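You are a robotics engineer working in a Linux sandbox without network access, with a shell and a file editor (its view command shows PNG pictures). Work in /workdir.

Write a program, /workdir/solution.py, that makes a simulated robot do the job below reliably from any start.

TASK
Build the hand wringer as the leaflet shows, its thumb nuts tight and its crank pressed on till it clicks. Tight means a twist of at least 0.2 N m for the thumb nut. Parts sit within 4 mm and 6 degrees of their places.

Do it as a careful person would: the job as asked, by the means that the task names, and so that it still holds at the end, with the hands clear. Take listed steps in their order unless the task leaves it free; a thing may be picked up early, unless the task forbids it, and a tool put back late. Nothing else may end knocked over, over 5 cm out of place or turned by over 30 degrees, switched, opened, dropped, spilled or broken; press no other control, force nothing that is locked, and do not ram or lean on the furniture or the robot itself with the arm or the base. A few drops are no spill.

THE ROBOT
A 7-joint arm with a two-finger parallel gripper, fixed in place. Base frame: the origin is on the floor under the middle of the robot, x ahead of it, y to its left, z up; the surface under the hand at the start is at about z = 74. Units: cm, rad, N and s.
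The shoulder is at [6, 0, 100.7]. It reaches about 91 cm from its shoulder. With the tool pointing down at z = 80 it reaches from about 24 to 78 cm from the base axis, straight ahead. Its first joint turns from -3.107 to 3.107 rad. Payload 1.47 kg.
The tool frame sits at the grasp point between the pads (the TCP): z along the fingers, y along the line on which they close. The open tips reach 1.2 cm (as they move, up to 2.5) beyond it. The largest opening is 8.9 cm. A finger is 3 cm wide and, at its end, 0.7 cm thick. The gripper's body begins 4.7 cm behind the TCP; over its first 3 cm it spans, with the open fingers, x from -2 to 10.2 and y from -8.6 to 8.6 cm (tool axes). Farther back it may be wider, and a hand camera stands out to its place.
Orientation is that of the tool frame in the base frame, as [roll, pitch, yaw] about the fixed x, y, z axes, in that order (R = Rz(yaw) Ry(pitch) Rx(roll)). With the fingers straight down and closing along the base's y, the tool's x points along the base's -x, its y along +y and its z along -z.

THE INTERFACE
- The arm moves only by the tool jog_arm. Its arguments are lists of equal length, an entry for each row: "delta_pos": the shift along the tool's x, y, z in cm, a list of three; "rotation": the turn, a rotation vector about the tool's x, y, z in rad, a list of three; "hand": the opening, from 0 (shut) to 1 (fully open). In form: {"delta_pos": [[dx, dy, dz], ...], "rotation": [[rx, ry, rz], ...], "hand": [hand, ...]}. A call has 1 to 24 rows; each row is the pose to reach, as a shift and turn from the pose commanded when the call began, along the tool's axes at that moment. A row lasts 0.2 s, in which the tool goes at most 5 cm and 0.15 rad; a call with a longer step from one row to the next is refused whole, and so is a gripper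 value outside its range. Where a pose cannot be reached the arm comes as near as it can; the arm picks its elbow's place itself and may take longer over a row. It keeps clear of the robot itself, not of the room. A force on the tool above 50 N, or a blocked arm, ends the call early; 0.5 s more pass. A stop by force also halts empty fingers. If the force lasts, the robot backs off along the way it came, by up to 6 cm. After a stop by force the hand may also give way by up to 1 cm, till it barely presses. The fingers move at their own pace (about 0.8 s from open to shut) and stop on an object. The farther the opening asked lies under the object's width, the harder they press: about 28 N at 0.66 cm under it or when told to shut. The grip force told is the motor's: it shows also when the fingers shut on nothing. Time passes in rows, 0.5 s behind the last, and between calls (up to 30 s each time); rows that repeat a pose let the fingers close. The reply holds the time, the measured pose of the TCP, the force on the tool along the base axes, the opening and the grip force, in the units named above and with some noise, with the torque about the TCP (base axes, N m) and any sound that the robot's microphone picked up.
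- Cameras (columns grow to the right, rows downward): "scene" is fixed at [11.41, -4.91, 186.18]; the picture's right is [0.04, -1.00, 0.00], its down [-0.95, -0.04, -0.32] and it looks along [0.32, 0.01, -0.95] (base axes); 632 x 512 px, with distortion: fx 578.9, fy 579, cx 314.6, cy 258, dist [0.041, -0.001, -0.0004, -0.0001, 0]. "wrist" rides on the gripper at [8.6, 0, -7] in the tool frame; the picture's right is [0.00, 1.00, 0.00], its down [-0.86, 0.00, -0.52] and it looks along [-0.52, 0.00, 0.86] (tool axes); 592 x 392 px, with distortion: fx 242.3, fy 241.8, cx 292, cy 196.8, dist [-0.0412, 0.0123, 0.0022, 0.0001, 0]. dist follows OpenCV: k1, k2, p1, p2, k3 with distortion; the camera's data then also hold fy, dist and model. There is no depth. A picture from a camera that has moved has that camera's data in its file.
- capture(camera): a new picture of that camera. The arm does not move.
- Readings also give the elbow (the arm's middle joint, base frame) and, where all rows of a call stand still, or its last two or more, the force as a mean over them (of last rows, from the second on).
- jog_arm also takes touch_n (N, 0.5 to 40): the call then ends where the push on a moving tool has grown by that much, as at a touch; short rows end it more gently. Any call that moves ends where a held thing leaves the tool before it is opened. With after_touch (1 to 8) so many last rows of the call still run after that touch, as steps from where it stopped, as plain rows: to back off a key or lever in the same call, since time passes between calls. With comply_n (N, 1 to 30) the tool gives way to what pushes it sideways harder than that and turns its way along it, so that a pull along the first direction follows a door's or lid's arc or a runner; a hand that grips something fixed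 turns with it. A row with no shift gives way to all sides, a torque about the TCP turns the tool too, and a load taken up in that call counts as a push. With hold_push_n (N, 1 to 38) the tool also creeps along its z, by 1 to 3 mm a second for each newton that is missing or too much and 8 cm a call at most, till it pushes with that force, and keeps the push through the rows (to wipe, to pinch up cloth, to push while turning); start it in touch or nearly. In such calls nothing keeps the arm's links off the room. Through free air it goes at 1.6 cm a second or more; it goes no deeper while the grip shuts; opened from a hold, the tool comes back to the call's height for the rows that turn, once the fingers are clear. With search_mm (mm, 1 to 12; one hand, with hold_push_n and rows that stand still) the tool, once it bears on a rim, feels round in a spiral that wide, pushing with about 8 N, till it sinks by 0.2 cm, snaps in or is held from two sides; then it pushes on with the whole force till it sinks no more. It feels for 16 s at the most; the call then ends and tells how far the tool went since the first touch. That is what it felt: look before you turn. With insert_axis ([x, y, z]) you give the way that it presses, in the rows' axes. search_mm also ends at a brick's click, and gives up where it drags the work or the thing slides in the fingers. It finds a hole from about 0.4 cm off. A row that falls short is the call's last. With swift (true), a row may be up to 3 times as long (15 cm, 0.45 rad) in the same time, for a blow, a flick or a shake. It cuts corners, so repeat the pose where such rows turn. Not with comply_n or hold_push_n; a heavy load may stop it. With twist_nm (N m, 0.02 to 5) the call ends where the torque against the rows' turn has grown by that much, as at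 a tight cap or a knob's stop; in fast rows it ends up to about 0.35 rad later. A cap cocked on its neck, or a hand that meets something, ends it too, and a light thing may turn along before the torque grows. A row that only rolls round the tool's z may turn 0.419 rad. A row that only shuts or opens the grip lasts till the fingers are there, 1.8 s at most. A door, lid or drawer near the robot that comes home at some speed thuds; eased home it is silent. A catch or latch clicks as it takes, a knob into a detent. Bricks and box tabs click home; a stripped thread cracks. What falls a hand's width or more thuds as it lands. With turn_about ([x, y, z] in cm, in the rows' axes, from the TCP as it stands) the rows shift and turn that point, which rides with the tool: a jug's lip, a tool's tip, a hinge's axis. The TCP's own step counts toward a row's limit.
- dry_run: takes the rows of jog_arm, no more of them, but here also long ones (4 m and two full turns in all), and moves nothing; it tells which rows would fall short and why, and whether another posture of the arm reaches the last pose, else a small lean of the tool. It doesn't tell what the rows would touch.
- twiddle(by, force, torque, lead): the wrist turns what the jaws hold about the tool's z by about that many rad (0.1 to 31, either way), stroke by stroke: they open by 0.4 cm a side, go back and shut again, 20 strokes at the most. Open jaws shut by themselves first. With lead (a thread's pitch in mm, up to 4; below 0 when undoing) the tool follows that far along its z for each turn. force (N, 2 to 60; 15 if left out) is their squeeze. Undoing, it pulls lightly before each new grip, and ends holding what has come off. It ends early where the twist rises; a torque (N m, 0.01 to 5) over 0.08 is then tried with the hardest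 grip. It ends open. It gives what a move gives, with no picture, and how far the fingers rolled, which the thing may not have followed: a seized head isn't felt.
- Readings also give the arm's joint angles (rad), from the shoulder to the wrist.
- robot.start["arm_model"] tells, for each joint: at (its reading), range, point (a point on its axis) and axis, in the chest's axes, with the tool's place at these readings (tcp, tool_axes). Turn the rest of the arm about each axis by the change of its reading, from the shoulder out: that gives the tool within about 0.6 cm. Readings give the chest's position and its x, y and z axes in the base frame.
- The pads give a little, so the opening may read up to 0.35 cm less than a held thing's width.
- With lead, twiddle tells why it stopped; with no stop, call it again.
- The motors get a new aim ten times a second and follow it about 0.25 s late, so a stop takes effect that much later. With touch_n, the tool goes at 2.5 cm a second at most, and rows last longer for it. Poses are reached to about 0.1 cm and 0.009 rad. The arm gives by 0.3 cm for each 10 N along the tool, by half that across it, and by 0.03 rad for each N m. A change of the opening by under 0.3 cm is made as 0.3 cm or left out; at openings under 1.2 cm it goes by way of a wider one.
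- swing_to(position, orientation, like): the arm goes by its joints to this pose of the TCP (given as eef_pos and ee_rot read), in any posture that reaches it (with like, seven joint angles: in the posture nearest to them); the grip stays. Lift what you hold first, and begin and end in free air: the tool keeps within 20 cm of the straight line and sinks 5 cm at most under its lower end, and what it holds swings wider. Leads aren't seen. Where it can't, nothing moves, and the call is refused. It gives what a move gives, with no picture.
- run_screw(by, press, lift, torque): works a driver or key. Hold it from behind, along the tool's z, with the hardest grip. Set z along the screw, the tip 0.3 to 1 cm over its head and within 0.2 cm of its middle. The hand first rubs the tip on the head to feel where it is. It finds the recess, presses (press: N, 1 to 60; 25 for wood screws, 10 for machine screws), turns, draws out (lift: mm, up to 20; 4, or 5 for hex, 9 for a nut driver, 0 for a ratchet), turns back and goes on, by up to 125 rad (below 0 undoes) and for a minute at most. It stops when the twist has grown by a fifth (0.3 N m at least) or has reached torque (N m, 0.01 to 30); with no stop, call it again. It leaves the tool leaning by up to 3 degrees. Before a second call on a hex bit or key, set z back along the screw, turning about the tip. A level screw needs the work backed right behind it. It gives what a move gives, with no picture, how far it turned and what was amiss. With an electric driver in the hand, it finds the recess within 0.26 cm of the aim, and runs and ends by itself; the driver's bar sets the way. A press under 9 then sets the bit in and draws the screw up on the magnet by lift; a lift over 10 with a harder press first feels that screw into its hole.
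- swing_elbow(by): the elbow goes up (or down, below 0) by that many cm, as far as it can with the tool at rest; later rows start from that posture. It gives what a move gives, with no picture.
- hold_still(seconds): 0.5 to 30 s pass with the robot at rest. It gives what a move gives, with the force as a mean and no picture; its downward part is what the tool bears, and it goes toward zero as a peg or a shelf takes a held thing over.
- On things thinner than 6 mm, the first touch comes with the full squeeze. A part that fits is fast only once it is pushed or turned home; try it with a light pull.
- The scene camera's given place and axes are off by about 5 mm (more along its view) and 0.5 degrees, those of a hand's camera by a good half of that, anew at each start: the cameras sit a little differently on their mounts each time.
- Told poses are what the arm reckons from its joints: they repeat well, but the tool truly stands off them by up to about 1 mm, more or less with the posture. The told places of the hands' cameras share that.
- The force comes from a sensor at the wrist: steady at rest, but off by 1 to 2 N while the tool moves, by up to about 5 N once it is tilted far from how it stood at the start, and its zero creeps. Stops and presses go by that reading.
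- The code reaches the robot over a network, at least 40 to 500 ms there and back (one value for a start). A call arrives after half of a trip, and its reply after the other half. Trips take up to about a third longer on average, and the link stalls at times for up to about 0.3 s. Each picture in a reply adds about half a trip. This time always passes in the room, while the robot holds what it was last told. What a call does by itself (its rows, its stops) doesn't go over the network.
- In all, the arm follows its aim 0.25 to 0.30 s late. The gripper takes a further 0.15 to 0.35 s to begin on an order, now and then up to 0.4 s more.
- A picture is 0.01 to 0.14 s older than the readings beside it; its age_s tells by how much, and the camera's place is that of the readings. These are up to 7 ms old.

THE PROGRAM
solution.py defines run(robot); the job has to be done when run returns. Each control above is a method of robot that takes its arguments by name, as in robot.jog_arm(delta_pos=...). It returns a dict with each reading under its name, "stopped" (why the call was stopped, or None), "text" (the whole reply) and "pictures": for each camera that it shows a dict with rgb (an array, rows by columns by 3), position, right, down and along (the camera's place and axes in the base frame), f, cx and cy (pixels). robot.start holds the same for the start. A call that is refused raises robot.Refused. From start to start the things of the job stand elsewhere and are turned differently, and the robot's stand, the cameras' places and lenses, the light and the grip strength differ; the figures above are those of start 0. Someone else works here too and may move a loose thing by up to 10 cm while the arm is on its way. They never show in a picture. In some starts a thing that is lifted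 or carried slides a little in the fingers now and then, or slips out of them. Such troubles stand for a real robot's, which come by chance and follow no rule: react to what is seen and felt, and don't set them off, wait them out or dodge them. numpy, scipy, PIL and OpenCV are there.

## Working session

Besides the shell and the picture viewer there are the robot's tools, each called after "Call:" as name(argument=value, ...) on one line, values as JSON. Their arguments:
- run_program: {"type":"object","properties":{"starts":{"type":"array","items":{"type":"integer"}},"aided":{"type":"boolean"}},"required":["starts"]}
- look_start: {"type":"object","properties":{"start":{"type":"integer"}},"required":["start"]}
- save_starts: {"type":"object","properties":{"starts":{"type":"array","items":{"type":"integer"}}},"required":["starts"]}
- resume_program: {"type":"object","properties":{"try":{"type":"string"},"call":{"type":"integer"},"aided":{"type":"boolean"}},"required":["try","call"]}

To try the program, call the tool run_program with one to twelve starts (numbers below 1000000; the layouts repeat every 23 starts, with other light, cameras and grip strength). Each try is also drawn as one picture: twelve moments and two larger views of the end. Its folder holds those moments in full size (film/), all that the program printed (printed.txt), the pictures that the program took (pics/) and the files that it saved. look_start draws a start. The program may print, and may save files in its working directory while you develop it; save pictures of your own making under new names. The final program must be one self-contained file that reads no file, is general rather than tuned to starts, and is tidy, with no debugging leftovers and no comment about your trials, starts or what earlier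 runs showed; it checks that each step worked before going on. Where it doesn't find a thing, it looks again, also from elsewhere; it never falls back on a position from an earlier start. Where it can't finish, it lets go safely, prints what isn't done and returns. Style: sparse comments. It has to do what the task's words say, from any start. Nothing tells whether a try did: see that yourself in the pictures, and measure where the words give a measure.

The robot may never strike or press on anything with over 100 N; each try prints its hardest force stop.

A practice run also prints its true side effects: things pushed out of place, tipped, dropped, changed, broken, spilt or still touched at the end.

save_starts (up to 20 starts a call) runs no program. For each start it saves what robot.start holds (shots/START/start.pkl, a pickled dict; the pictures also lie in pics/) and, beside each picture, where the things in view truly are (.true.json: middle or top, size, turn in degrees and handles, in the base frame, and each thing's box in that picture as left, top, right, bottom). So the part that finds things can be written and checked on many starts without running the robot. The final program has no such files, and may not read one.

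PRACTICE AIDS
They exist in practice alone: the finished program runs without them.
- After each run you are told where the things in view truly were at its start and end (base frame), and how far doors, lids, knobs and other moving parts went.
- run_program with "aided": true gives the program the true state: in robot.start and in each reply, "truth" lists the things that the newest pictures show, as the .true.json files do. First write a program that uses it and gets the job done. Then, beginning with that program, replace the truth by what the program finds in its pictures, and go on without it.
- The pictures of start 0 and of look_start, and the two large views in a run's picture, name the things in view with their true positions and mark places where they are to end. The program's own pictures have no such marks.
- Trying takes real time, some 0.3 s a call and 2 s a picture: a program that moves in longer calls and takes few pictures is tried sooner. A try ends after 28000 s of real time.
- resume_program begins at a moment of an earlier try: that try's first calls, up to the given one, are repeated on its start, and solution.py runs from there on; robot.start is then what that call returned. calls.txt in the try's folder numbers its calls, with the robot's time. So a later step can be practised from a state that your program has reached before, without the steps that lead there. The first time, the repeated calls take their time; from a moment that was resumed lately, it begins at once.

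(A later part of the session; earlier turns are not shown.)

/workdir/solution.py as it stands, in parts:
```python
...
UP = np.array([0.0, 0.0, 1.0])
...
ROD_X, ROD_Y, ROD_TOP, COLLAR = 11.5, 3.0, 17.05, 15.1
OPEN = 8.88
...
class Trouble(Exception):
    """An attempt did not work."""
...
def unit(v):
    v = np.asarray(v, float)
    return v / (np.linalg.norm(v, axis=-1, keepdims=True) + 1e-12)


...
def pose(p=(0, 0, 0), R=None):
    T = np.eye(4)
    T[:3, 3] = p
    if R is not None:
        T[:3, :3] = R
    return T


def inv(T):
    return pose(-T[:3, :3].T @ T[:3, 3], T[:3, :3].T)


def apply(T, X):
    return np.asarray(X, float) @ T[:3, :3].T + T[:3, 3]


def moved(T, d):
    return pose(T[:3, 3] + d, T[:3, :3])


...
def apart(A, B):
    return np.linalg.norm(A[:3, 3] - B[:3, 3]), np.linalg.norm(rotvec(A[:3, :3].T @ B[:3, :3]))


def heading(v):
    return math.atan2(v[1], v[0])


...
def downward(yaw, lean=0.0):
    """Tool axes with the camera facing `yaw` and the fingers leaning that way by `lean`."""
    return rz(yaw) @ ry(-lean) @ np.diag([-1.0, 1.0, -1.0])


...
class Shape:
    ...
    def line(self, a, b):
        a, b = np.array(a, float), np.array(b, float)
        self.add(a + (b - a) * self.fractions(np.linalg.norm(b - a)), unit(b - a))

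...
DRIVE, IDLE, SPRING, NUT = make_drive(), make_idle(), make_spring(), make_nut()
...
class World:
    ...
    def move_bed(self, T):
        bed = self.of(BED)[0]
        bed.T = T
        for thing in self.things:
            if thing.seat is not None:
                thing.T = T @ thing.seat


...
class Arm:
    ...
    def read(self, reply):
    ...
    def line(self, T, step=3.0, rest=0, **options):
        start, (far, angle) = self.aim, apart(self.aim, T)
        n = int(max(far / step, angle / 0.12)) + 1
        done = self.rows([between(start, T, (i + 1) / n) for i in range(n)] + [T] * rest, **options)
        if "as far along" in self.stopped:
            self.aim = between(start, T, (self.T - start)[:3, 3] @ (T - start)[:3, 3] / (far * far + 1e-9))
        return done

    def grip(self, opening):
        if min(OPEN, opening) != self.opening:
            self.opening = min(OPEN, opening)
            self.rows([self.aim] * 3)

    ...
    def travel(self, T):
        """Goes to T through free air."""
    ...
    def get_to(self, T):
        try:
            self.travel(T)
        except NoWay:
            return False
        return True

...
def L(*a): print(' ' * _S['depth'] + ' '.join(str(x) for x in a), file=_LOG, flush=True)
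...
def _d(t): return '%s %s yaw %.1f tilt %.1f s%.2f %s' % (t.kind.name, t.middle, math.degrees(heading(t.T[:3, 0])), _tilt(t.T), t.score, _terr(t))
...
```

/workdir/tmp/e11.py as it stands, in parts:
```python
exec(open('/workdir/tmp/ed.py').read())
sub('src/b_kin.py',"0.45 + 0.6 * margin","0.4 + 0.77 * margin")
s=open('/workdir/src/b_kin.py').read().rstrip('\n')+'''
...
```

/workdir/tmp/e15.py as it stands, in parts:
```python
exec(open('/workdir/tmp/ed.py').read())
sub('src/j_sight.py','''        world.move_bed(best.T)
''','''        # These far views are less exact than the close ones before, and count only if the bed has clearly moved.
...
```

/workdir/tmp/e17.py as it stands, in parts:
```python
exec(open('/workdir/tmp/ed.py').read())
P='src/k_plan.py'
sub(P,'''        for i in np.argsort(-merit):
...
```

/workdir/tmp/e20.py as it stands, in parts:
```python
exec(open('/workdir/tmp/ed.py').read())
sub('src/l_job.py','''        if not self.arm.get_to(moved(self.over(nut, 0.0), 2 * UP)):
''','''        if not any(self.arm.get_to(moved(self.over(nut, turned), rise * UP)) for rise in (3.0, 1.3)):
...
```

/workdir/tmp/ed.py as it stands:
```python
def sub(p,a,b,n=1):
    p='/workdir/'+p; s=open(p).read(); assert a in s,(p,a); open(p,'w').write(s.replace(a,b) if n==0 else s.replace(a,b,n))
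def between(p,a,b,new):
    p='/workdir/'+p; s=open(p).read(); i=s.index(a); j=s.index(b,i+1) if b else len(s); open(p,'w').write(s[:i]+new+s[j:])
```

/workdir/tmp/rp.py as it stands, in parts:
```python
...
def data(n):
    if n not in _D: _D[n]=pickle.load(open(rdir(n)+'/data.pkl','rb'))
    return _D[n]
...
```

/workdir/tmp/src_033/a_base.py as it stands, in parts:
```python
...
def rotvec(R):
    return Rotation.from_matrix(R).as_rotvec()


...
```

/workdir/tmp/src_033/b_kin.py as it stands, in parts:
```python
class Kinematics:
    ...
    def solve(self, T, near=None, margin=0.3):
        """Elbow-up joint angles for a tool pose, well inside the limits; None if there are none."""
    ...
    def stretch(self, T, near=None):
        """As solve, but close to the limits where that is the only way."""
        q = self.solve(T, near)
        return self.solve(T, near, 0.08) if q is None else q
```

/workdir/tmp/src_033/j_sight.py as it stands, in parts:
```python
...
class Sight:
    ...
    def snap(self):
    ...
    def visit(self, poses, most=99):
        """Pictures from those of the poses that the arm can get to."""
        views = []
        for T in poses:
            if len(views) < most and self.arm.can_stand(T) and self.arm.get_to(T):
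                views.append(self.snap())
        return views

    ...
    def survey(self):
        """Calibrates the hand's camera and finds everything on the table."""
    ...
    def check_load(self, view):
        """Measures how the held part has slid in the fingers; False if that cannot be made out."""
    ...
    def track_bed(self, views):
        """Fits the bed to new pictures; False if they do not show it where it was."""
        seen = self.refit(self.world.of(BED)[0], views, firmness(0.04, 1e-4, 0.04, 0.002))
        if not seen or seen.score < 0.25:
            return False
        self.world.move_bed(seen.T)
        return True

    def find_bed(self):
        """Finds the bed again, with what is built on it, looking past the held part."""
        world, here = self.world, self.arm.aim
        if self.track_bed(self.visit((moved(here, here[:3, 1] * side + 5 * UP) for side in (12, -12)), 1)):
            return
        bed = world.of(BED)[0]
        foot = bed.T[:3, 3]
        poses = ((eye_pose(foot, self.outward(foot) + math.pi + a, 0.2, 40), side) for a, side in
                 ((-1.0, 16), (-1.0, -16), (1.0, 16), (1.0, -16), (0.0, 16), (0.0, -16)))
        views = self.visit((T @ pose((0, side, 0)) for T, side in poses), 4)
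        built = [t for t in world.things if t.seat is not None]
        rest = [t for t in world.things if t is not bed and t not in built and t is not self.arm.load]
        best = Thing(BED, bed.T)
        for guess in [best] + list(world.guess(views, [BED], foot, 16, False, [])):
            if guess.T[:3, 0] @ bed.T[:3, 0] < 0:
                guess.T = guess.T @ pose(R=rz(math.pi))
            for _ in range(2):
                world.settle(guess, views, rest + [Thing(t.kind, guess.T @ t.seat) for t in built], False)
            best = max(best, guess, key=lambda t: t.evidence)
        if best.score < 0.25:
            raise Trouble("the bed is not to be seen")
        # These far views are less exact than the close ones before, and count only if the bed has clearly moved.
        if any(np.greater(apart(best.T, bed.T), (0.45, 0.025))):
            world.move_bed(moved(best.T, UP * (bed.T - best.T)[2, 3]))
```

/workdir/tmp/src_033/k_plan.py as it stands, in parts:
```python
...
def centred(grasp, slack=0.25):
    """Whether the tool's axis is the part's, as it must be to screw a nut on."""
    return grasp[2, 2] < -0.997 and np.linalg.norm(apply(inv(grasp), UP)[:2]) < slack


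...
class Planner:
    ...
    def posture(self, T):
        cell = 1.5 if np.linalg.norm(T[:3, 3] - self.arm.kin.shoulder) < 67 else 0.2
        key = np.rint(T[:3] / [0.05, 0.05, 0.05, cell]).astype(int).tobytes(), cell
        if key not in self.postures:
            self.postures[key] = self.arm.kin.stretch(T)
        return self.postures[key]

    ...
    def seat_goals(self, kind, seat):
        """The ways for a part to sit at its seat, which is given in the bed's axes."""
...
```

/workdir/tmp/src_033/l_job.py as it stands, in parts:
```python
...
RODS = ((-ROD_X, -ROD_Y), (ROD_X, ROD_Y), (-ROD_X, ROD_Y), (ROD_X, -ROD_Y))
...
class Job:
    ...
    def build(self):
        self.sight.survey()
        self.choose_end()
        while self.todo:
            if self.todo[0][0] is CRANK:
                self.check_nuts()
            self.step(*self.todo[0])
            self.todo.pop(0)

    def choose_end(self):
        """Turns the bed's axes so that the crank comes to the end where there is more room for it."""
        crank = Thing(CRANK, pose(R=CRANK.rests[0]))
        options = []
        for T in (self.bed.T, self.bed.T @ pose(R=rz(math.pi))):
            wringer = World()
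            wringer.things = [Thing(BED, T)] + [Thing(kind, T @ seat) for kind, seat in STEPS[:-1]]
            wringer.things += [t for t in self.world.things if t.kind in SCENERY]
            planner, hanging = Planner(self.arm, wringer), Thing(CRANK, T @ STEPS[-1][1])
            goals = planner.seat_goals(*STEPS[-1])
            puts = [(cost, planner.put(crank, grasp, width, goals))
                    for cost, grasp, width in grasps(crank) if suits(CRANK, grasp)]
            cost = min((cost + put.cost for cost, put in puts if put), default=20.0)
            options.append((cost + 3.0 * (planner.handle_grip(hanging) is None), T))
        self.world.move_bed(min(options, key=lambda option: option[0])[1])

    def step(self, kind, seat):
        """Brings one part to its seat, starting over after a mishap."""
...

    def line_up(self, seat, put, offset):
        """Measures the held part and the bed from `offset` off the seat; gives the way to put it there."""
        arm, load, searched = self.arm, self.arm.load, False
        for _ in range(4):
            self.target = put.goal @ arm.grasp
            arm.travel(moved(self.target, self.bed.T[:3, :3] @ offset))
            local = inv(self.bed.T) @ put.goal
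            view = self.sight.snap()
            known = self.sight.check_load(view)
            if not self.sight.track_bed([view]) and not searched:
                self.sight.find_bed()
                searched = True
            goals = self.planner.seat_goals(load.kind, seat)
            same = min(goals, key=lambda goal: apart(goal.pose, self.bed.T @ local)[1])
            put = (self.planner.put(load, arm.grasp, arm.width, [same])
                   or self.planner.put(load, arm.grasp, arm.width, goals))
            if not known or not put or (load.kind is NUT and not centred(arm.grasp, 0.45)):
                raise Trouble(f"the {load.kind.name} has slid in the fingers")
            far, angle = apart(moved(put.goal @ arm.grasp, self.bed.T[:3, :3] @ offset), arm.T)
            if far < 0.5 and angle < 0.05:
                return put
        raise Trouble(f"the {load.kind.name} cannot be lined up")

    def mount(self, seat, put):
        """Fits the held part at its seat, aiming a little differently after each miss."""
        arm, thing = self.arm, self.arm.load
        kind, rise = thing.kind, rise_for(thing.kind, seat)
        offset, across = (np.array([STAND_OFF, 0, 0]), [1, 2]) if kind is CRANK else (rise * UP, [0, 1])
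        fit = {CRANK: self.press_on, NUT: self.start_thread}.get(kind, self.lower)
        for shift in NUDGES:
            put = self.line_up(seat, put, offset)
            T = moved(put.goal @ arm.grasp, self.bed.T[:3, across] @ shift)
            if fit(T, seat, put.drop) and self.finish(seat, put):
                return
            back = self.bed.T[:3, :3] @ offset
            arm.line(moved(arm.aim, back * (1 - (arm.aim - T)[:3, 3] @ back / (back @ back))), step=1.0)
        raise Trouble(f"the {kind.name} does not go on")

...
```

```bash
cd /workdir && export OMP_NUM_THREADS=1 OPENBLAS_NUM_THREADS=1; cat > tmp/e21.py <<'EOF'
exec(open('/workdir/tmp/ed.py').read())
sub('src/b_kin.py','''        """As solve, but close to the limits where that is the only way."""
        q = self.solve(T, near)
        return self.solve(T, near, 0.08) if q is None else q
''','''        """As solve, but close to the limits, and a hair short of T, where that is the only way."""
        q = self.solve(T, near)
        return self.solve(moved(T, 0.3 * unit(self.shoulder - T[:3, 3])), near, 0.08) if q is None else q
''')
sub('src/k_plan.py','''        cell = 1.5 if np.linalg.norm(T[:3, 3] - self.arm.kin.shoulder) < 67 else 0.2
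        key = np.rint(T[:3] / [0.05, 0.05, 0.05, cell]).astype(int).tobytes(), cell
''','''        cell = 1.5 if np.linalg.norm(T[:3, 3] - self.arm.kin.shoulder) < 67 else 0.2
        key = np.rint(T[:3] * [30, 30, 30, 1] / cell).astype(int).tobytes(), cell
''')
sub('src/j_sight.py','''        if self.track_bed(self.visit((moved(here, here[:3, 1] * side + 5 * UP) for side in (12, -12)), 1)):
            return
''','''        if any(self.track_bed(self.visit([moved(here, here[:3, 1] * side + 5 * UP)])) for side in (12, -12)):
            return
''')
sub('src/l_job.py','''        self.sight.survey()
        self.choose_end()
''','''        self.sight.survey()
        self.draw_bed()
        self.choose_end()
''')
sub('src/l_job.py','''    def choose_end(self):
''','''    def draw_bed(self):
        """Slides the bed a little nearer by its near rods, if the upright tool cannot reach over the far ones."""
        arm, bed = self.arm, self.bed
        inward = bed.T[:3, 0] * np.sign((arm.kin.shoulder - bed.middle) @ bed.T[:3, 0])
        R, tips = downward(heading(inward)), apply(bed.T, [(x, y, ROD_TOP) for x, y in RODS])
        T = pose(tips.mean(0) + ROD_X * inward - 2.5 * UP, R)
        if all(arm.kin.stretch(pose(p + 4.5 * UP, R)) is not None for p in tips) or not arm.get_to(moved(T, 8 * UP)):
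            return
        if arm.line(T, step=0.5, touch_n=5):
            arm.grip(0)
            arm.line(moved(T, 4 * inward), step=0.25, rest=2, touch_n=35)
            arm.grip(OPEN)
            self.world.move_bed(moved(bed.T, inward * ((arm.T - T)[:3, 3] @ inward)))
        arm.line(moved(arm.aim, 8 * UP))
        self.sight.find_bed()

    def choose_end(self):
''')
between('src/l_job.py','''    def line_up(self, seat, put, offset):''','''    def mount(self, seat, put):''','''    def revise(self, seat, bearing):
        """The way to its seat for the part as it is now held; if it can be, with this bearing in the bed's axes."""
        arm, goals = self.arm, self.planner.seat_goals(self.arm.load.kind, seat)
        same = min(goals, key=lambda goal: apart(goal.pose, self.bed.T @ bearing)[1])
        put = functools.partial(self.planner.put, arm.load, arm.grasp, arm.width)
        return put([same]) or put(goals)

    def line_up(self, seat, put, offset):
        """Measures the held part and the bed from `offset` off the seat; gives the way to put it there."""
        arm, load, searched = self.arm, self.arm.load, False
        put = self.revise(seat, inv(self.bed.T) @ put.goal) or put
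        for _ in range(4):
            self.target = put.goal @ arm.grasp
            arm.travel(moved(self.target, self.bed.T[:3, :3] @ offset))
            bearing, view = inv(self.bed.T) @ put.goal, self.sight.snap()
            known = self.sight.check_load(view)
            if not self.sight.track_bed([view]) and not searched:
                self.sight.find_bed()
                searched = True
            put = self.revise(seat, bearing)
            if not known or not put or (load.kind is NUT and not centred(arm.grasp, 0.45)):
                raise Trouble(f"the {load.kind.name} has slid in the fingers")
            far, angle = apart(moved(put.goal @ arm.grasp, self.bed.T[:3, :3] @ offset), arm.T)
            if far < 0.5 and angle < 0.05:
                return put
        raise Trouble(f"the {load.kind.name} cannot be lined up")

''')
EOF
cat tmp/ed.py; python3 tmp/e21.py; grep -n "def line_up" -B10 -A24 src/l_job.py | head -50; bash tmp/mk.sh
cat >> solution.py <<'EOF'

def _build(self):
    self.sight.survey(); k = self.arm.kin; st = k.stretch; n = [0]
    def once(T, near=None):
        n[0] += 1
        return None if n[0] == 1 else st(T, near)
    k.stretch = once
    _rows = self.arm.rows
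    def rows(poses, **o):
        if o.get('touch_n') == 35:
            for i in range(0, len(poses), 3): 
                if not _rows(poses[i:i+3], **o): return False
            return True
        return _rows(poses, **o)
    self.arm.rows = rows
    L('before', _d(self.bed)); self.draw_bed(); L('after', _d(self.bed)); self.choose_end()
    for s in self.todo[:2]: self.step(*s)
Job.build = _build
EOF
```

```text
def sub(p,a,b,n=1):
    p='/workdir/'+p; s=open(p).read(); assert a in s,(p,a); open(p,'w').write(s.replace(a,b) if n==0 else s.replace(a,b,n))
def between(p,a,b,new):
    p='/workdir/'+p; s=open(p).read(); i=s.index(a); j=s.index(b,i+1) if b else len(s); open(p,'w').write(s[:i]+new+s[j:])
209-            raise Trouble(f"there is no place to put the {arm.load.kind.name} down")
210-        self.set_down(put)
211-
212-    def revise(self, seat, bearing):
213-        """The way to its seat for the part as it is now held; if it can be, with this bearing in the bed's axes."""
214-        arm, goals = self.arm, self.planner.seat_goals(self.arm.load.kind, seat)
215-        same = min(goals, key=lambda goal: apart(goal.pose, self.bed.T @ bearing)[1])
216-        put = functools.partial(self.planner.put, arm.load, arm.grasp, arm.width)
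217-        return put([same]) or put(goals)
218-
219:    def line_up(self, seat, put, offset):
220-        """Measures the held part and the bed from `offset` off the seat; gives the way to put it there."""
221-        arm, load, searched = self.arm, self.arm.load, False
222-        put = self.revise(seat, inv(self.bed.T) @ put.goal) or put
223-        for _ in range(4):
224-            self.target = put.goal @ arm.grasp
225-            arm.travel(moved(self.target, self.bed.T[:3, :3] @ offset))
226-            bearing, view = inv(self.bed.T) @ put.goal, self.sight.snap()
227-            known = self.sight.check_load(view)
228-            if not self.sight.track_bed([view]) and not searched:
229-                self.sight.find_bed()
230-                searched = True
231-            put = self.revise(seat, bearing)
232-            if not known or not put or (load.kind is NUT and not centred(arm.grasp, 0.45)):
233-                raise Trouble(f"the {load.kind.name} has slid in the fingers")
234-            far, angle = apart(moved(put.goal @ arm.grasp, self.bed.T[:3, :3] @ offset), arm.T)
235-            if far < 0.5 and angle < 0.05:
236-                return put
237-        raise Trouble(f"the {load.kind.name} cannot be lined up")
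238-
239-    def mount(self, seat, put):
240-        """Fits the held part at its seat, aiming a little differently after each miss."""
241-        arm, thing = self.arm, self.arm.load
242-        kind, rise = thing.kind, rise_for(thing.kind, seat)
243-        offset, across = (np.array([STAND_OFF, 0, 0]), [1, 2]) if kind is CRANK else (rise * UP, [0, 1])
ok
```

Call:
run_program(starts=[334,341], aided=true)

```text
start 334: the program ran to its end; ended at 221 s after 109 calls; force stops 0; side effects: none; picture: runs/034_start334/film.png
truly, at the start (base frame, cm): wringer bed middle [39.4, 46.8, 82.5], turned -132.0 degrees; drip pan middle [13.4, 74.7, 75.7], turned 47.0 degrees; pedestal block middle [48.6, 22.1, 77.4], turned 43.0 degrees; wooden block middle [65.1, 7.7, 76.6], turned -5.0 degrees; pressure block middle [56.4, 29.9, 76.7], turned 43.0 degrees; pedestal block middle [57.4, 13.3, 77.4], turned 47.0 degrees; wooden block middle [61.3, 17.2, 76.9], turned 47.0 degrees; pressure block middle [65.2, 19.2, 76.7], turned 47.0 degrees; drive roller middle [23.5, 65.6, 76.9], turned -43.0 degrees; idle roller middle [18.2, 70.2, 76.9], turned -43.0 degrees; wringer bridge middle [7.5, 80.2, 76.2], turned 47.0 degrees; pressure spring middle [51.9, 12.5, 74.7], turned 140.0 degrees; pressure spring middle [57.9, 22.9, 76.1], turned 138.0 degrees; pressure spring middle [66.1, 29.9, 76.1], turned -56.0 degrees; pressure spring middle [81.1, 23.1, 75.2], turned -7.0 degrees; thumb nut middle [42.1, 27.8, 74.8], turned 173.0 degrees
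truly, at the end (base frame, cm): wringer bed middle [37.4, 44.3, 82.5], turned -132.0 degrees; drip pan middle [37.4, 44.2, 76.9], turned 48.0 degrees; pedestal block middle [48.6, 22.1, 77.4], turned 43.0 degrees; wooden block middle [65.1, 7.7, 76.6], turned -5.0 degrees; pressure block middle [56.4, 29.9, 76.7], turned 43.0 degrees; pedestal block middle [45.1, 52.8, 78.6], turned -131.0 degrees; wooden block middle [61.3, 17.2, 76.9], turned 47.0 degrees; pressure block middle [65.2, 19.2, 76.7], turned 47.0 degrees; drive roller middle [23.5, 65.6, 76.9], turned -43.0 degrees; idle roller middle [18.2, 70.2, 76.9], turned -43.0 degrees; wringer bridge middle [7.5, 80.2, 76.2], turned 47.0 degrees; pressure spring middle [51.9, 12.5, 74.7], turned 140.0 degrees; pressure spring middle [57.9, 22.9, 76.1], turned 138.0 degrees; pressure spring middle [66.1, 29.9, 76.1], turned -56.0 degrees; pressure spring middle [81.1, 23.1, 75.2], turned -7.0 degrees; thumb nut middle [42.1, 27.8, 74.8], turned 173.0 degrees

start 341: the program ran to its end; ended at 230 s after 115 calls; force stops 0; side effects: none; picture: runs/034_start341/film.png
truly, at the start (base frame, cm): wringer bed middle [29.1, 49.9, 82.5], turned -119.0 degrees; drip pan middle [8.7, 73.8, 75.7], turned 45.0 degrees; pedestal block middle [41.6, 22.1, 77.4], turned 43.0 degrees; wooden block middle [45.5, 26.0, 76.9], turned 43.0 degrees; pressure block middle [49.4, 29.8, 76.7], turned 43.0 degrees; pedestal block middle [50.3, 13.3, 77.4], turned 47.0 degrees; wooden block middle [54.2, 17.2, 76.9], turned 47.0 degrees; pressure block middle [58.1, 21.1, 76.7], turned 47.0 degrees; drive roller middle [18.3, 64.3, 76.9], turned -45.0 degrees; idle roller middle [13.3, 69.1, 76.9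], turned -45.0 degrees; wringer bridge middle [3.1, 79.5, 76.2], turned 45.0 degrees; pressure spring middle [50.0, 43.1, 75.2], turned 169.0 degrees; pressure spring middle [69.1, 31.3, 76.1], turned -6.0 degrees; pressure spring middle [60.9, 25.1, 76.1], turned 102.0 degrees; pressure spring middle [54.4, 32.3, 76.1], turned -36.0 degrees; thumb nut middle [39.4, 32.0, 74.8], turned -48.0 degrees
truly, at the end (base frame, cm): wringer bed middle [27.6, 47.1, 82.5], turned -119.0 degrees; drip pan middle [27.5, 47.1, 76.9], turned 61.0 degrees; pedestal block middle [33.3, 57.1, 78.6], turned -120.0 degrees; wooden block middle [45.5, 26.0, 76.9], turned 43.0 degrees; pressure block middle [49.4, 29.8, 76.7], turned 43.0 degrees; pedestal block middle [50.3, 13.3, 77.4], turned 47.0 degrees; wooden block middle [54.2, 17.2, 76.9], turned 47.0 degrees; pressure block middle [58.1, 21.1, 76.7], turned 47.0 degrees; drive roller middle [18.3, 64.3, 76.9], turned -45.0 degrees; idle roller middle [13.3, 69.1, 76.9], turned -45.0 degrees; wringer bridge middle [3.1, 79.5, 76.2], turned 45.0 degrees; pressure spring middle [50.0, 43.1, 75.2], turned 169.0 degrees; pressure spring middle [69.1, 31.3, 76.1], turned -6.0 degrees; pressure spring middle [60.9, 25.1, 76.1], turned 102.0 degrees; pressure spring middle [54.4, 32.3, 76.1], turned -36.0 degrees; thumb nut middle [39.4, 32.0, 74.8], turned -48.0 degrees
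```

```bash
cd /workdir && for n in 334 341; do f=runs/034_start$n/log.txt; sed -n '/^before/,/^after/p' $f | sed 's/  */ /g; s/jog_a/j/' | cut -c1-170; done
```

```text
before bed [39.45 46.71 82.46] yaw 48.4 tilt 0.3 s0.59 terr [ 0.05 -0.09 -0.04] tilt 0.0
.18 swing t39 [31.84, 38.16, 96.6] F [0.1, -0.2, -0.1] [0.03, 0.01, -0.01] w 8.88 
.19 j 17 [0. 0. 8.] {'touch_n': 5} t43 [31.82, 38.16, 88.56] F [0.0, 0.0, 0.1] [0.0, 0.0, 0.0] w 8.88 
.20 j 3 [0. 0. 0.] t45 [31.79, 38.16, 88.57] F [-0.12, -0.06, 0.22] [-0.13, -0.15, -0.22] w 6.8 
.21 j 3 [-0.75 0. -0. ] {'touch_n': 35} t46 [31.68, 37.98, 88.59] F [7.7, 10.7, 0.0] [-0.02, -0.34, -0.01] w 6.8 
.22 j 3 [-0.75 -0. -0. ] {'touch_n': 35} t48 [31.23, 37.39, 88.56] F [8.4, 10.1, 0.1] [-0.05, -0.39, -0.05] w 6.8 
.23 j 3 [-0.75 0. -0. ] {'touch_n': 35} t49 [30.78, 36.83, 88.56] F [8.9, 10.7, 0.1] [0.1, -0.3, -0.09] w 6.8 
.24 j 3 [-0.75 -0. -0. ] {'touch_n': 35} t50 [30.25, 36.25, 88.54] F [8.7, 9.9, -0.3] [0.16, -0.14, 0.03] w 6.8 
.25 j 3 [-0.75 0. -0. ] {'touch_n': 35} t51 [29.78, 35.69, 88.54] F [9.4, 10.2, 0.3] [0.08, -0.28, -0.1] w 6.8 
.26 j 3 [-0.25 -0. -0. ] {'touch_n': 35} t52 [29.59, 35.46, 88.55] F [8.76, 10.42, -0.18] [0.0, -0.31, -0.03] w 6.8 
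.27 j 3 [0. 0. 0.] t55 [29.59, 35.45, 88.55] F [0.06, 0.1, 0.11] [0.03, 0.03, 0.0] w 8.88 
.28 j 3 [ 0.13 -0.01 -8. ] t56 [29.29, 35.23, 96.57] F [0.0, -0.1, 0.0] [0.01, -0.01, 0.0] w 8.88 
> find_bed ()
 .29 j 6 [ 0.02 12. -5. ] t59 [38.23, 27.38, 101.56] F [-0.3, -0.3, 0.1] [0.04, -0.05, 0.0] w 8.88 
 snap #10 cpu0
 track_bed True seen True s0.55 d[ 0.1 0.1 -0.09] a[-0. -0. -0.07] cpu0
find_bed [] cpu0
after bed [37.23 44.18 82.39] yaw 48.4 tilt 0.3 s0.59 terr [-0.17 -0.12 -0.11] tilt 0.0
before bed [29.04 49.87 82.45] yaw 60.9 tilt 0.2 s0.67 terr [-0.06 -0.03 -0.05] tilt 0.0
.19 swing t39 [23.46, 39.86, 96.5] F [0.1, -0.1, 0.0] [0.0, 0.01, 0.0] w 8.87 
.20 j 17 [0. 0. 8.] {'touch_n': 5} t44 [23.47, 39.85, 88.47] F [0.0, 0.1, 0.1] [-0.03, 0.0, 0.01] w 8.87 
.21 j 3 [0. 0. 0.] t46 [23.45, 39.82, 88.49] F [-0.04, -0.03, 0.14] [0.11, 0.16, 0.22] w 6.79 
.22 j 3 [-0.75 -0. -0. ] {'touch_n': 35} t47 [23.37, 39.62, 88.51] F [5.2, 12.0, -0.1] [0.2, -0.05, 0.1] w 6.79 
.23 j 3 [-0.75 0. -0. ] {'touch_n': 35} t48 [23.02, 38.99, 88.48] F [6.3, 9.8, 0.0] [0.09, -0.29, -0.05] w 6.79 
.24 j 3 [-0.75 0. -0. ] {'touch_n': 35} t50 [22.6, 38.31, 88.46] F [6.3, 11.1, 0.1] [0.02, -0.35, -0.03] w 6.79 
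.25 j 3 [-0.75 -0. -0. ] {'touch_n': 35} t51 [22.27, 37.65, 88.47] F [6.2, 10.6, 0.1] [0.31, 0.08, 0.25] w 6.79 
.26 j 3 [-0.75 -0. -0. ] {'touch_n': 35} t52 [21.88, 36.98, 88.44] F [6.7, 11.2, -1.5] [0.32, 0.18, 0.15] w 6.79 
.27 j 3 [-0.25 0. -0. ] {'touch_n': 35} t53 [21.77, 36.76, 88.43] F [6.67, 11.49, -1.24] [0.07, -0.14, -0.08] w 6.79 
.28 j 3 [0. 0. 0.] t55 [21.77, 36.76, 88.43] F [-0.03, 0.24, 0.1] [-0.02, 0.01, 0.01] w 8.87 
.29 j 3 [ 0.11 -0.03 -8. ] t56 [21.51, 36.42, 96.54] F [0.0, -0.3, -0.2] [0.0, 0.02, 0.03] w 8.87 
> find_bed ()
 .30 j 6 [ 0.01 11.99 -5. ] t58 [32.05, 30.64, 101.52] F [-0.2, -0.1, -0.2] [-0.01, -0.02, 0.0] w 8.87 
 snap #10 cpu0
 track_bed True seen True s0.45 d[ 0.03 0.08 -0.04] a[ 0. -0. 0.02] cpu0
find_bed [] cpu0
after bed [27.36 46.87 82.42] yaw 60.9 tilt 0.2 s0.67 terr [-0.24 -0.23 -0.08] tilt 0.0
```

```bash
cd /workdir && export OMP_NUM_THREADS=1 OPENBLAS_NUM_THREADS=1; cat > tmp/t72.py <<'EOF'
__name__='x'
exec(open('/workdir/tmp/rp.py').read())
for d in sorted(glob.glob('/workdir/runs/03[23]_start*/data.pkl')):
    n=int(d.split('start')[1].split('/')[0]); D=pickle.load(open(d,'rb'))
    b=[[t for t in s['things'] if 'bed' in t[0]] for s in D['snaps']]; b=[x[0][1] for x in b if x]
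    log=open(os.path.dirname(d)+'/log.txt').read()
    print(n,'tilt first',np.degrees(b[0][2,:2]),'mid',np.degrees(b[len(b)//2][2,:2]),'end',np.degrees(b[-1][2,:2]),'z',np.round([b[3][2,3],b[len(b)//2][2,3],b[-1][2,3]],2),'mount',np.degrees(rotvec(D['end']['mount'][:3,:3])),'wiggles',log.count('> wiggle'))
EOF
python3 tmp/t72.py
```

```text
300 tilt first [-0.06  0.19] mid [-0.06  0.19] end [-0.06  0.19] z [73.98 74.02 74.08] mount [ 0.31 -0.01  0.09] wiggles 5
301 tilt first [-0.02  0.08] mid [ 0.02 -0.08] end [ 0.02 -0.08] z [73.94 73.94 74.01] mount [0.07 0.03 0.04] wiggles 1
302 tilt first [-0.01  0.03] mid [-0.01  0.03] end [-0.01  0.03] z [74.02 73.94 74.03] mount [ 0.01 -0.21  0.24] wiggles 0
303 tilt first [-0.06 -0.09] mid [0.06 0.08] end [0.06 0.08] z [73.94 73.93 74.  ] mount [ 0.03 -0.28 -0.22] wiggles 1
304 tilt first [0.14 0.14] mid [0.14 0.12] end [0.14 0.12] z [73.99 73.99 74.06] mount [0.21 0.34 0.07] wiggles 0
305 tilt first [-0.16  0.24] mid [ 0.15 -0.24] end [ 0.15 -0.24] z [73.94 74.17 74.04] mount [ 0.16  0.13 -0.35] wiggles 0
307 tilt first [-0.07 -0.13] mid [0.07 0.13] end [0.07 0.13] z [74.02 74.   74.08] mount [-0.05 -0.03  0.13] wiggles 0
308 tilt first [-0.1   0.07] mid [-0.1   0.06] end [-0.1   0.06] z [73.94 73.97 74.03] mount [0.13 0.01 0.4 ] wiggles 2
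309 tilt first [-0.03  0.09] mid [-0.02  0.08] end [-0.02  0.08] z [74.05 73.94 74.  ] mount [ 0.16 -0.11  0.42] wiggles 3
311 tilt first [-0.01  0.06] mid [ 0.   -0.06] end [ 0.   -0.06] z [73.98 74.01 74.04] mount [0.05 0.13 0.08] wiggles 1
313 tilt first [-0.06  0.03] mid [ 0.06 -0.04] end [ 0.06 -0.04] z [73.8  73.83 73.82] mount [-0.07  0.06 -0.09] wiggles 8
315 tilt first [-0.02 -0.07] mid [-0.02 -0.07] end [-0.02 -0.07] z [73.98 73.94 74.03] mount [-0.01 -0.1  -0.08] wiggles 3
322 tilt first [ 0.03 -0.12] mid [-0.03  0.12] end [-0.03  0.12] z [74.03 74.13 74.03] mount [-0.22 -0.04 -0.08] wiggles 0
329 tilt first [ 0.11 -0.04] mid [ 0.1  -0.04] end [ 0.1  -0.04] z [73.95 73.98 73.95] mount [-0.21  0.09 -0.35] wiggles 1
333 tilt first [-0.1   0.06] mid [-0.1   0.05] end [-0.1   0.05] z [73.97 74.05 74.07] mount [ 0.08  0.41 -0.16] wiggles 5
334 tilt first [-0.18 -0.09] mid [0.18 0.09] end [0.18 0.09] z [73.94 74.02 74.05] mount [ 0.3  -0.21 -0.19] wiggles 1
335 tilt first [-0.04 -0.05] mid [-0.03 -0.05] end [-0.03 -0.05] z [73.99 74.   74.06] mount [ 0.19 -0.1   0.04] wiggles 1
337 tilt first [-0.02 -0.08] mid [0.02 0.07] end [0.03 0.07] z [73.96 73.97 73.97] mount [ 0.05 -0.06 -0.01] wiggles 4
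339 tilt first [-0.07 -0.06] mid [0.07 0.06] end [0.07 0.06] z [74.02 74.02 74.08] mount [-0.06 -0.07 -0.28] wiggles 0
340 tilt first [-0.    0.12] mid [ 0.   -0.11] end [ 0.   -0.11] z [74.01 73.99 73.99] mount [ 0.11 -0.18 -0.4 ] wiggles 1
341 tilt first [-0.08 -0.04] mid [0.08 0.04] end [0.08 0.04] z [73.93 73.95 74.04] mount [-0.03 -0.11 -0.2 ] wiggles 5
342 tilt first [-0.04 -0.  ] mid [0.04 0.  ] end [0.04 0.  ] z [73.92 73.99 74.03] mount [0.05 0.02 0.1 ] wiggles 15
343 tilt first [-0.01 -0.05] mid [0.   0.05] end [0.   0.05] z [73.96 74.   74.04] mount [-0.02 -0.05 -0.1 ] wiggles 0
344 tilt first [ 0.08 -0.08] mid [ 0.08 -0.08] end [ 0.08 -0.07] z [73.94 73.97 73.95] mount [ 0.04 -0.1   0.24] wiggles 0
```

```bash
cd /workdir && f=runs/032_start313/log.txt; grep -A24 "^survey" $f | cut -c1-130; grep "terr" $f | grep "check_load\|confirm" | sed 's/ cpu.*//; s/  */ /g' | cut -c1-140 | head -30
```

```text
survey mount [-0.04 -0.23 -0.75] [-0.07  0.06 -0.09]
   leaflet [61.1  65.94 87.06] yaw 45.6 tilt 30.0 s0.74 
   bed [40.65 45.06 82.32] yaw 49.7 tilt 0.1 s0.56 terr [-0.15 -0.04 -0.18] tilt 0.0
   parts board [66.37 24.19 74.72] yaw -135.0 tilt 0.1 s0.37 
   roller board [17.36 69.28 74.4 ] yaw 45.5 tilt 0.2 s0.37 
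   bridge [10.18 76.22 76.16] yaw 45.5 tilt 0.1 s0.67 terr [-0.02 -0.18 -0.04] tilt 0.0
   drive roller [25.49 61.23 76.78] yaw 45.5 tilt 0.2 s0.59 terr [-0.21 -0.17 -0.12] tilt 90.0
   drip pan [15.82 70.59 75.59] yaw 45.5 tilt 0.0 s0.57 terr [-0.08 -0.21 -0.11] tilt 0.0
   idle roller [20.47 65.96 76.88] yaw 45.7 tilt 0.1 s0.44 terr [-0.13 -0.24 -0.02] tilt 90.0
   pedestal block [52.08 18.53 77.27] yaw 42.9 tilt 0.0 s0.59 terr [-0.12  0.03 -0.13] tilt 0.0
   pedestal block [60.84  9.79 77.23] yaw 46.9 tilt 0.0 s0.62 terr [-0.16 -0.01 -0.17] tilt 0.0
   pressure block [59.81 26.29 76.55] yaw 43.2 tilt 0.1 s0.60 terr [-0.19 -0.01 -0.15] tilt 0.0
   wooden block [55.93 22.42 76.85] yaw 43.0 tilt 0.1 s0.61 terr [-0.17  0.02 -0.05] tilt 0.0
   pressure block [68.58 17.52 76.54] yaw 47.0 tilt 0.0 s0.58 terr [-0.12  0.02 -0.16] tilt 0.0
   wooden block [63.17 15.81 76.8 ] yaw 67.8 tilt 0.0 s0.57 terr [-0.13  0.01 -0.1 ] tilt 0.0
   crank [75.71 33.13 75.81] yaw -44.4 tilt 90.0 s0.50 
   thumb nut [60.15 39.73 74.7 ] yaw 0.0 tilt 0.0 s0.59 terr [-0.15 -0.07 -0.1 ] tilt 0.0
   thumb nut [73.59 27.72 75.58] yaw 0.0 tilt 0.0 s0.62 terr [ 13.29 -12.08   0.78] tilt 0.0
   thumb nut [79.62 25.97 75.6 ] yaw 0.0 tilt 0.0 s0.58 terr [ 19.32 -13.83   0.8 ] tilt 0.0
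   thumb nut [69.57 31.84 75.59] yaw 0.0 tilt 0.0 s0.58 terr [ 9.27 -7.96  0.79] tilt 0.0
   spring [70.47 21.23 76.03] yaw 0.0 tilt 0.0 s0.49 terr [-0.13  0.03 -0.07] tilt 0.0
   spring [77.64 13.84 75.06] yaw -0.0 tilt 0.0 s0.46 terr [-0.26  0.04 -0.14] tilt 0.0
   spring [56.37 33.4  75.09] yaw 0.0 tilt 0.0 s0.37 terr [-0.03 -0.1  -0.11] tilt 0.0
   spring [72.54 23.62 76.01] yaw 0.0 tilt 0.0 s0.40 terr [-0.16  0.02 -0.09] tilt 0.0 cpu17
STEP drip pan [0.  0.  2.1] call 17
 confirm True seen True s0.63 d[ 0.02 0. -0.03] a[-0.04 0.06 -0.03] terr [-0.04 -0.05 -0.35] tilt 0.0
 check_load True s0.77 d[-0. 0. -0.] a[ 0.16 -0.02 -0.02] terr [-0.06 -0.05 -0.34] tilt 2.0
 confirm True seen True s0.62 d[-0. -0. -0.05] a[ 0.1 -0.09 0.05] terr [-0.2 -0. -0.26] tilt 0.0
 check_load True s0.85 d[ 0.02 -0. -0. ] a[ 0.02 0.55 -0.03] terr [-0.05 -0.03 -0.29] tilt 1.0
 confirm True seen True s0.64 d[0.03 0.01 0.02] a[-0.3 0.18 0.16] terr [-0.14 0.04 -0.17] tilt 0.0
 check_load True s0.83 d[0.01 0. 0. ] a[ 0.01 0.03 -0.1 ] terr [-0.07 0.01 -0.23] tilt 0.0
 confirm True seen True s0.59 d[ 0. -0. -0.] a[ 0.02 -0.02 0.01] terr [-0.14 -0.09 -0.32] tilt 90.0
 check_load True s0.79 d[ 0. -0.01 -0.07] a[-0. -0.36 0.01] terr [-0.01 -0.02 -0.31] tilt 90.0
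 confirm True seen True s0.73 d[ 0. 0. -0.01] a[-0.17 0.3 0.05] terr [-0.17 0.03 -0.19] tilt 0.0
 check_load True s0.84 d[-0.02 -0. 0.03] a[-0.18 -0.13 0.09] terr [-0.06 -0.11 -0.32] tilt 0.0
 confirm True seen True s0.74 d[-0.03 -0. -0.08] a[-0.2 0.27 -0.01] terr [-0.17 -0. -0.2 ] tilt 0.0
 check_load True s0.86 d[-0.04 -0. 0.04] a[-0.04 -0.17 -0.09] terr [-0.06 -0.05 -0.22] tilt 0.0
 confirm True seen True s0.50 d[ 0.01 0. -0.03] a[-0.05 0.05 0.01] terr [-0.11 -0.12 -0.33] tilt 90.0
 check_load True s0.74 d[-0.01 -0. -0.03] a[-0. -0.2 -0.02] terr [-0.05 -0. -0.32] tilt 90.0
 confirm True seen True s0.66 d[-0.01 -0.02 -0.05] a[ 0.06 -0.22 -0.08] terr [-0.2 0.03 -0.26] tilt 0.0
 confirm True seen True s0.65 d[-0.03 -0.02 -0.1 ] a[-0.08 -0.19 -0.04] terr [-0.11 0.08 -0.23] tilt 0.0
 check_load True s0.88 d[ 0.04 -0. -0.03] a[ 0.01 0.18 -0.02] terr [-0.09 -0.03 -0.28] tilt 1.0
 confirm True seen True s0.67 d[ 0.01 -0. 0.01] a[-0.07 0.08 0.07] terr [-0.17 0.04 -0.18] tilt 0.0
 check_load True s0.74 d[-0.03 0. 0.04] a[-0.01 -0.4 0.08] terr [ 0.03 -0.08 -0.27] tilt 1.0
 confirm True seen True s0.40 d[-0.02 -0. -0.15] a[0.15 0.03 0. ] terr [-0.18 0.04 -0.28] tilt 0.0
 check_load True s0.40 d[-0.02 0.01 0.02] a[-0.01 0.11 -0. ] terr [-0. -0.06 -0.35] tilt 1.0
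 confirm True seen True s0.39 d[0.01 0.03 0.07] a[-0.15 -0.57 -0. ] terr [-0.16 0.11 -0. ] tilt 0.0
 check_load True s0.86 d[ 0.02 -0. -0.02] a[ 0. 0.11 -0. ] terr [ 0. -0.16 -0.01] tilt 1.0
 confirm True seen True s0.47 d[-0. -0.01 -0.12] a[-0.16 0.41 0. ] terr [-0.15 0.07 -0.27] tilt 0.0
 check_load True s0.72 d[-0.03 -0. 0.04] a[-0.01 0.1 -0. ] terr [-0.04 -0.03 -0.36] tilt 0.0
 confirm True seen True s0.53 d[-0. -0.01 -0.03] a[-0.07 0.23 0. ] terr [-0.14 0.03 -0.19] tilt 0.0
 check_load True s0.67 d[-0.01 -0. 0.3 ] a[ -0.01 -18.91 -0. ] terr [-0.04 -0.02 -0.45] tilt 1.0
 check_load True s0.62 d[ 0.01 -0. -0.02] a[-0. -1.17 -0. ] terr [ 0.08 -0.04 -0.42] tilt 18.0
 check_load True s0.38 d[-0. -0. 0.01] a[-0. 1.02 -0. ] terr [ 0.09 -0.05 -0.47] tilt 5.0
 confirm True seen True s0.61 d[0.03 0.04 0. ] a[-0.55 -0.05 0. ] terr [-0.12 -0.03 -0.27] tilt 0.0
```

```bash
cd /workdir && export OMP_NUM_THREADS=1 OPENBLAS_NUM_THREADS=1; bash tmp/mk.sh; cat tmp/dev.py | head -30; cat src/e_view.py; grep -h "^survey" runs/03[023]_*/log.txt | cut -c1-70 | sort -k5 | head -60
```

```text
ok
import glob,json,pickle,sys,re,time,os
MODS=sorted(glob.glob('/workdir/src/*.py'))
for _m in MODS: exec(compile(open(_m).read(),_m,'exec'))
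np.set_printoptions(precision=2,suppress=True,linewidth=170)
RUNS=sorted(glob.glob('/workdir/runs/01[56]_start*'),key=lambda d:int(d.split('start')[1]))
def rundir(n): return [d for d in RUNS if d.endswith('start%d'%n)][0]
def T_of(r): return pose(r['eef_pos'], Rotation.from_euler('xyz', r['ee_rot']).as_matrix())
def load(d):
    D=pickle.load(open(d+'/data.pkl','rb')); fs=sorted(glob.glob(d+'/pics/*_wrist.png'))[1:]
    shift=np.array(D['start']['wrist']['position'])-apply(T_of(D['start']),CAMERA); mount=np.eye(4); views=[]
    for r,f in zip(D['rec'],fs):
        v=View(dict(r['pic'],rgb=cv2.imread(f)[:,:,::-1]),mount,shift); v.tag=r['tag']; v.w=r['w']; v.hide_hand(r['w'])
        views.append(v)
    return D,views,mount
NAMES={'wringer bed':BED,'drip pan':PAN,'pedestal block':PEDESTAL,'wooden block':WOOD,'pressure block':PRESSURE,'drive roller':DRIVE,'idle roller':IDLE,'wringer bridge':BRIDGE,'pressure spring':SPRING,'thumb nut':NUT}
def draw(v,things,sc=2,others=None):
    im=cv2.resize(v.rgb[:,:,::-1].astype(np.uint8),None,fx=sc,fy=sc,interpolation=cv2.INTER_CUBIC)
    cs,_=cv2.findContours(cv2.resize(v.free.astype(np.uint8),None,fx=sc,fy=sc),cv2.RETR_LIST,cv2.CHAIN_APPROX_NONE); cv2.drawContours(im,cs,-1,(255,255,0),1)
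    for t in things:
        p,_=t.kind.edges(apply(inv(t.T),v.eye)); X=apply(t.T,p); ok=apply(inv(v.T),X)[:,2]>2
        for o in things: ok&=o.entry(X,v.eye-X,-.06)>1
        for u in v.project(X[ok]): cv2.circle(im,tuple(int(x) for x in (u+.5)*sc-.5),1 if sc>2 else 0,(255,0,255) if t.kind.colours[0]!='red' else (255,255,0),-1)
    return im
def prep(n):
    d=rundir(n); D,views,mount=load(d); tone=table_tone(views[:5])
    for v in views: v.colours=colour_maps(v.rgb,tone)
    return d,D,views,mount
def truth_err(D,t):
    c=[(np.linalg.norm(np.array(s['centre'])-t.middle),s) for s in D['seen'] if NAMES.get(s['name']) is t.kind]
    return min(c,key=lambda x:x[0]) if c else (9,None)


class View:
    """A picture with its camera. `mount` corrects the told place of the camera."""

    def __init__(self, picture, mount, shift):
        self.rgb = np.asarray(picture["rgb"], np.float32)
        u, _, vt = np.linalg.svd(np.array([picture["right"], picture["down"], picture["along"]], float).T)
        self.told = pose(np.asarray(picture["position"], float) - shift, u @ vt)
        self.tool = self.told @ inv(LENS)
        self.K = np.array([[picture["f"], 0, picture["cx"] - 0.5],
                           [0, picture.get("fy", picture["f"]), picture["cy"] - 0.5], [0, 0, 1.0]])
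        self.dist = np.array(picture.get("dist", np.zeros(5)), float)
        self.mount = mount
        self.height, self.width = self.rgb.shape[:2]
        self.free = np.ones((self.height, self.width), bool)
        self.colours = None

    @property
    def T(self):
        return self.told @ self.mount

    @property
    def eye(self):
        return self.T[:3, 3]

    def hide_hand(self, opening):
        balls = hand_balls(round(opening, 1))
        balls = balls[(balls[:, 0] < 1.6) & (balls[:, 2] > -6.5) & (np.abs(balls[:, 1]) > opening / 2 - 0.1)]
        Q = apply(inv(LENS @ self.mount), balls[:, :3])
        ahead = Q[:, 2] > 1.5
        Q, radii = Q[ahead], balls[ahead, 3]
        mask = np.ones(self.free.shape, np.uint8)
        for centre, radius in zip(self.pixels(Q), (radii + 0.15) * self.K[0, 0] / Q[:, 2] + 1):
            cv2.circle(mask, tuple(np.rint(centre).astype(int).tolist()), int(radius), 0, -1)
        self.free = cv2.morphologyEx(mask, cv2.MORPH_OPEN, np.ones((9, 9), np.uint8)) > 0
        self.free[int(0.9 * self.height):] = False

    def pixels(self, Q):
        z = np.maximum(Q[..., 2], 1e-3)
        x, y = np.clip(Q[..., 0] / z, -2, 2), np.clip(Q[..., 1] / z, -2, 2)
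        k1, k2, p1, p2, k3 = self.dist
        r2 = x * x + y * y
        f = 1 + r2 * (k1 + r2 * (k2 + r2 * k3))
        u = x * f + 2 * p1 * x * y + p2 * (r2 + 2 * x * x)
        v = y * f + p1 * (r2 + 2 * y * y) + 2 * p2 * x * y
        return np.stack([u * self.K[0, 0] + self.K[0, 2], v * self.K[1, 1] + self.K[1, 2]], -1)

    def project(self, X):
        return self.pixels(apply(inv(self.T), X))

    def rays(self, uv):
        xy = cv2.undistortPoints(np.asarray(uv, float).reshape(-1, 1, 2), self.K, self.dist).reshape(-1, 2)
        return np.c_[xy, np.ones(len(xy))] @ self.T[:3, :3].T

    def on_level(self, uv, z):
        d, eye = self.rays(uv), self.T[:3, 3]
        return eye + d * ((z - eye[2]) / np.minimum(d[:, 2:], -1e-3))

    def inside(self, uv, border=4):
        ok = ((uv[..., 0] >= border) & (uv[..., 0] < self.width - border)
              & (uv[..., 1] >= border) & (uv[..., 1] < self.height - border))
        return ok & self.at(self.free, uv)

    def grid(self, step, lo=(0, 0), hi=(1e4, 1e4)):
        """The free pixels of a window, at every `step`."""
        lo, hi = np.maximum(lo, 0), np.minimum(hi, (self.width, self.height))
        uv = np.stack(np.meshgrid(*(np.arange(a, b, step) for a, b in zip(lo, hi))), -1).reshape(-1, 2)
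        return uv[self.inside(uv)]

    def at(self, image, uv):
        return image[np.clip(np.rint(uv[..., 1]), 0, self.height - 1).astype(int),
                     np.clip(np.rint(uv[..., 0]), 0, self.width - 1).astype(int)]

    def crossings(self, uv, normal, reach):
        """Strength and exact offset of the edges met along each normal, at every half pixel within `reach`."""
        n = int(2 * reach) + 4
        s = np.arange(-n, n + 1) * 0.5
        along = normal[:, ::-1] * [1, -1]
        profile = 0
        for t in (-1.0, 0.0, 1.0):
            m = ((uv + t * along)[:, None] + s[:, None] * normal[:, None]).astype(np.float32)
            profile = profile + cv2.remap(self.rgb, m, None, cv2.INTER_CUBIC, borderMode=cv2.BORDER_REPLICATE) / 3
        a, b = profile[:, 3:], profile[:, :-3]
        g = np.linalg.norm(a - b, axis=2) / np.sqrt((a + b).mean(2).clip(0) / 200 + 0.15)
        left, mid, right = g[:, :-2], g[:, 1:-1], g[:, 2:]
        fine = np.clip(0.25 * (right - left) / np.maximum(2 * mid - left - right, 1e-3), -0.25, 0.25)
        return mid * ((mid >= left) & (mid > right)), (s[3:] + s[:-3])[1:-1] / 2 + fine
survey mount [-0.22 -0.    0.56] [0.27 0.08 0.04]
survey mount [ 0.   -0.06 -0.  ] [-0.05 -0.04  0.19]
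survey mount [-0.07  0.1   0.1 ] [ 0.03 -0.28 -0.22]
survey mount [-0.31 -0.3  -0.04] [-0.15 -0.12 -0.34]
survey mount [-0.19  0.3  -0.53] [-0.05 -0.03  0.13]
survey mount [ 0.18  0.06 -0.04] [0.13 0.01 0.4 ]
survey mount [-0.03 -0.13  0.13] [ 0.09 -0.09  0.25]
survey mount [ 0.23  0.14 -0.69] [0.21 0.34 0.07]
survey mount [-0.02  0.18  0.24] [ 0.16  0.13 -0.35]
survey mount [-0.23  0.27  0.36] [ 0.02 -0.3  -0.22]
survey mount [0.22 0.1  0.43] [-0.21  0.09 -0.35]
survey mount [-0.22 -0.12  0.49] [ 0.01 -0.21  0.24]
survey mount [-0.34 -0.23  0.74] [-0.01 -0.17 -0.05]
survey mount [-0.05 -0.12 -0.01] [-0.22 -0.04 -0.08]
survey mount [-0.11  0.21 -0.02] [-0.06 -0.07 -0.28]
survey mount [ 0.17 -0.03  0.01] [ 0.19 -0.1   0.04]
survey mount [ 0.25 -0.08  0.52] [ 0.08 -0.04 -0.1 ]
survey mount [ 0.13 -0.12 -0.09] [0.05 0.13 0.08]
survey mount [-0.09 -0.17 -0.12] [ 0.31 -0.01  0.09]
survey mount [-0.23  0.31 -0.16] [-0.03 -0.11 -0.2 ]
survey mount [-0.17  0.19 -0.18] [0.07 0.03 0.04]
survey mount [-0.27  0.15 -0.2 ] [-0.02 -0.05 -0.1 ]
survey mount [ 0.19 -0.21 -0.18] [-0.01 -0.1  -0.08]
survey mount [ 0.13 -0.22  0.58] [ 0.07  0.17 -0.1 ]
survey mount [-0.09  0.07 -0.23] [ 0.32  0.06 -0.01]
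survey mount [-0.23  0.01 -0.27] [ 0.3  -0.21 -0.19]
survey mount [-0.09  0.05 -0.39] [ 0.02 -0.2  -0.06]
survey mount [-0.01  0.13 -0.49] [ 0.16 -0.11  0.42]
survey mount [-0.04 -0.23 -0.75] [-0.07  0.06 -0.09]
survey mount [0.18 0.01 0.04] [ 0.1   0.17 -0.05]
survey mount [0.15 0.15 0.08] [ 0.04 -0.19 -0.12]
survey mount [0.14 0.12 0.16] [ 0.05 -0.06 -0.01]
survey mount [0.14 0.22 0.28] [0.05 0.02 0.1 ]
survey mount [0.01 0.23 0.38] [ 0.11 -0.18 -0.4 ]
survey mount [0.08 0.04 0.48] [ 0.04 -0.1   0.24]
survey mount [0.   0.28 0.79] [ 0.08  0.41 -0.16]
```

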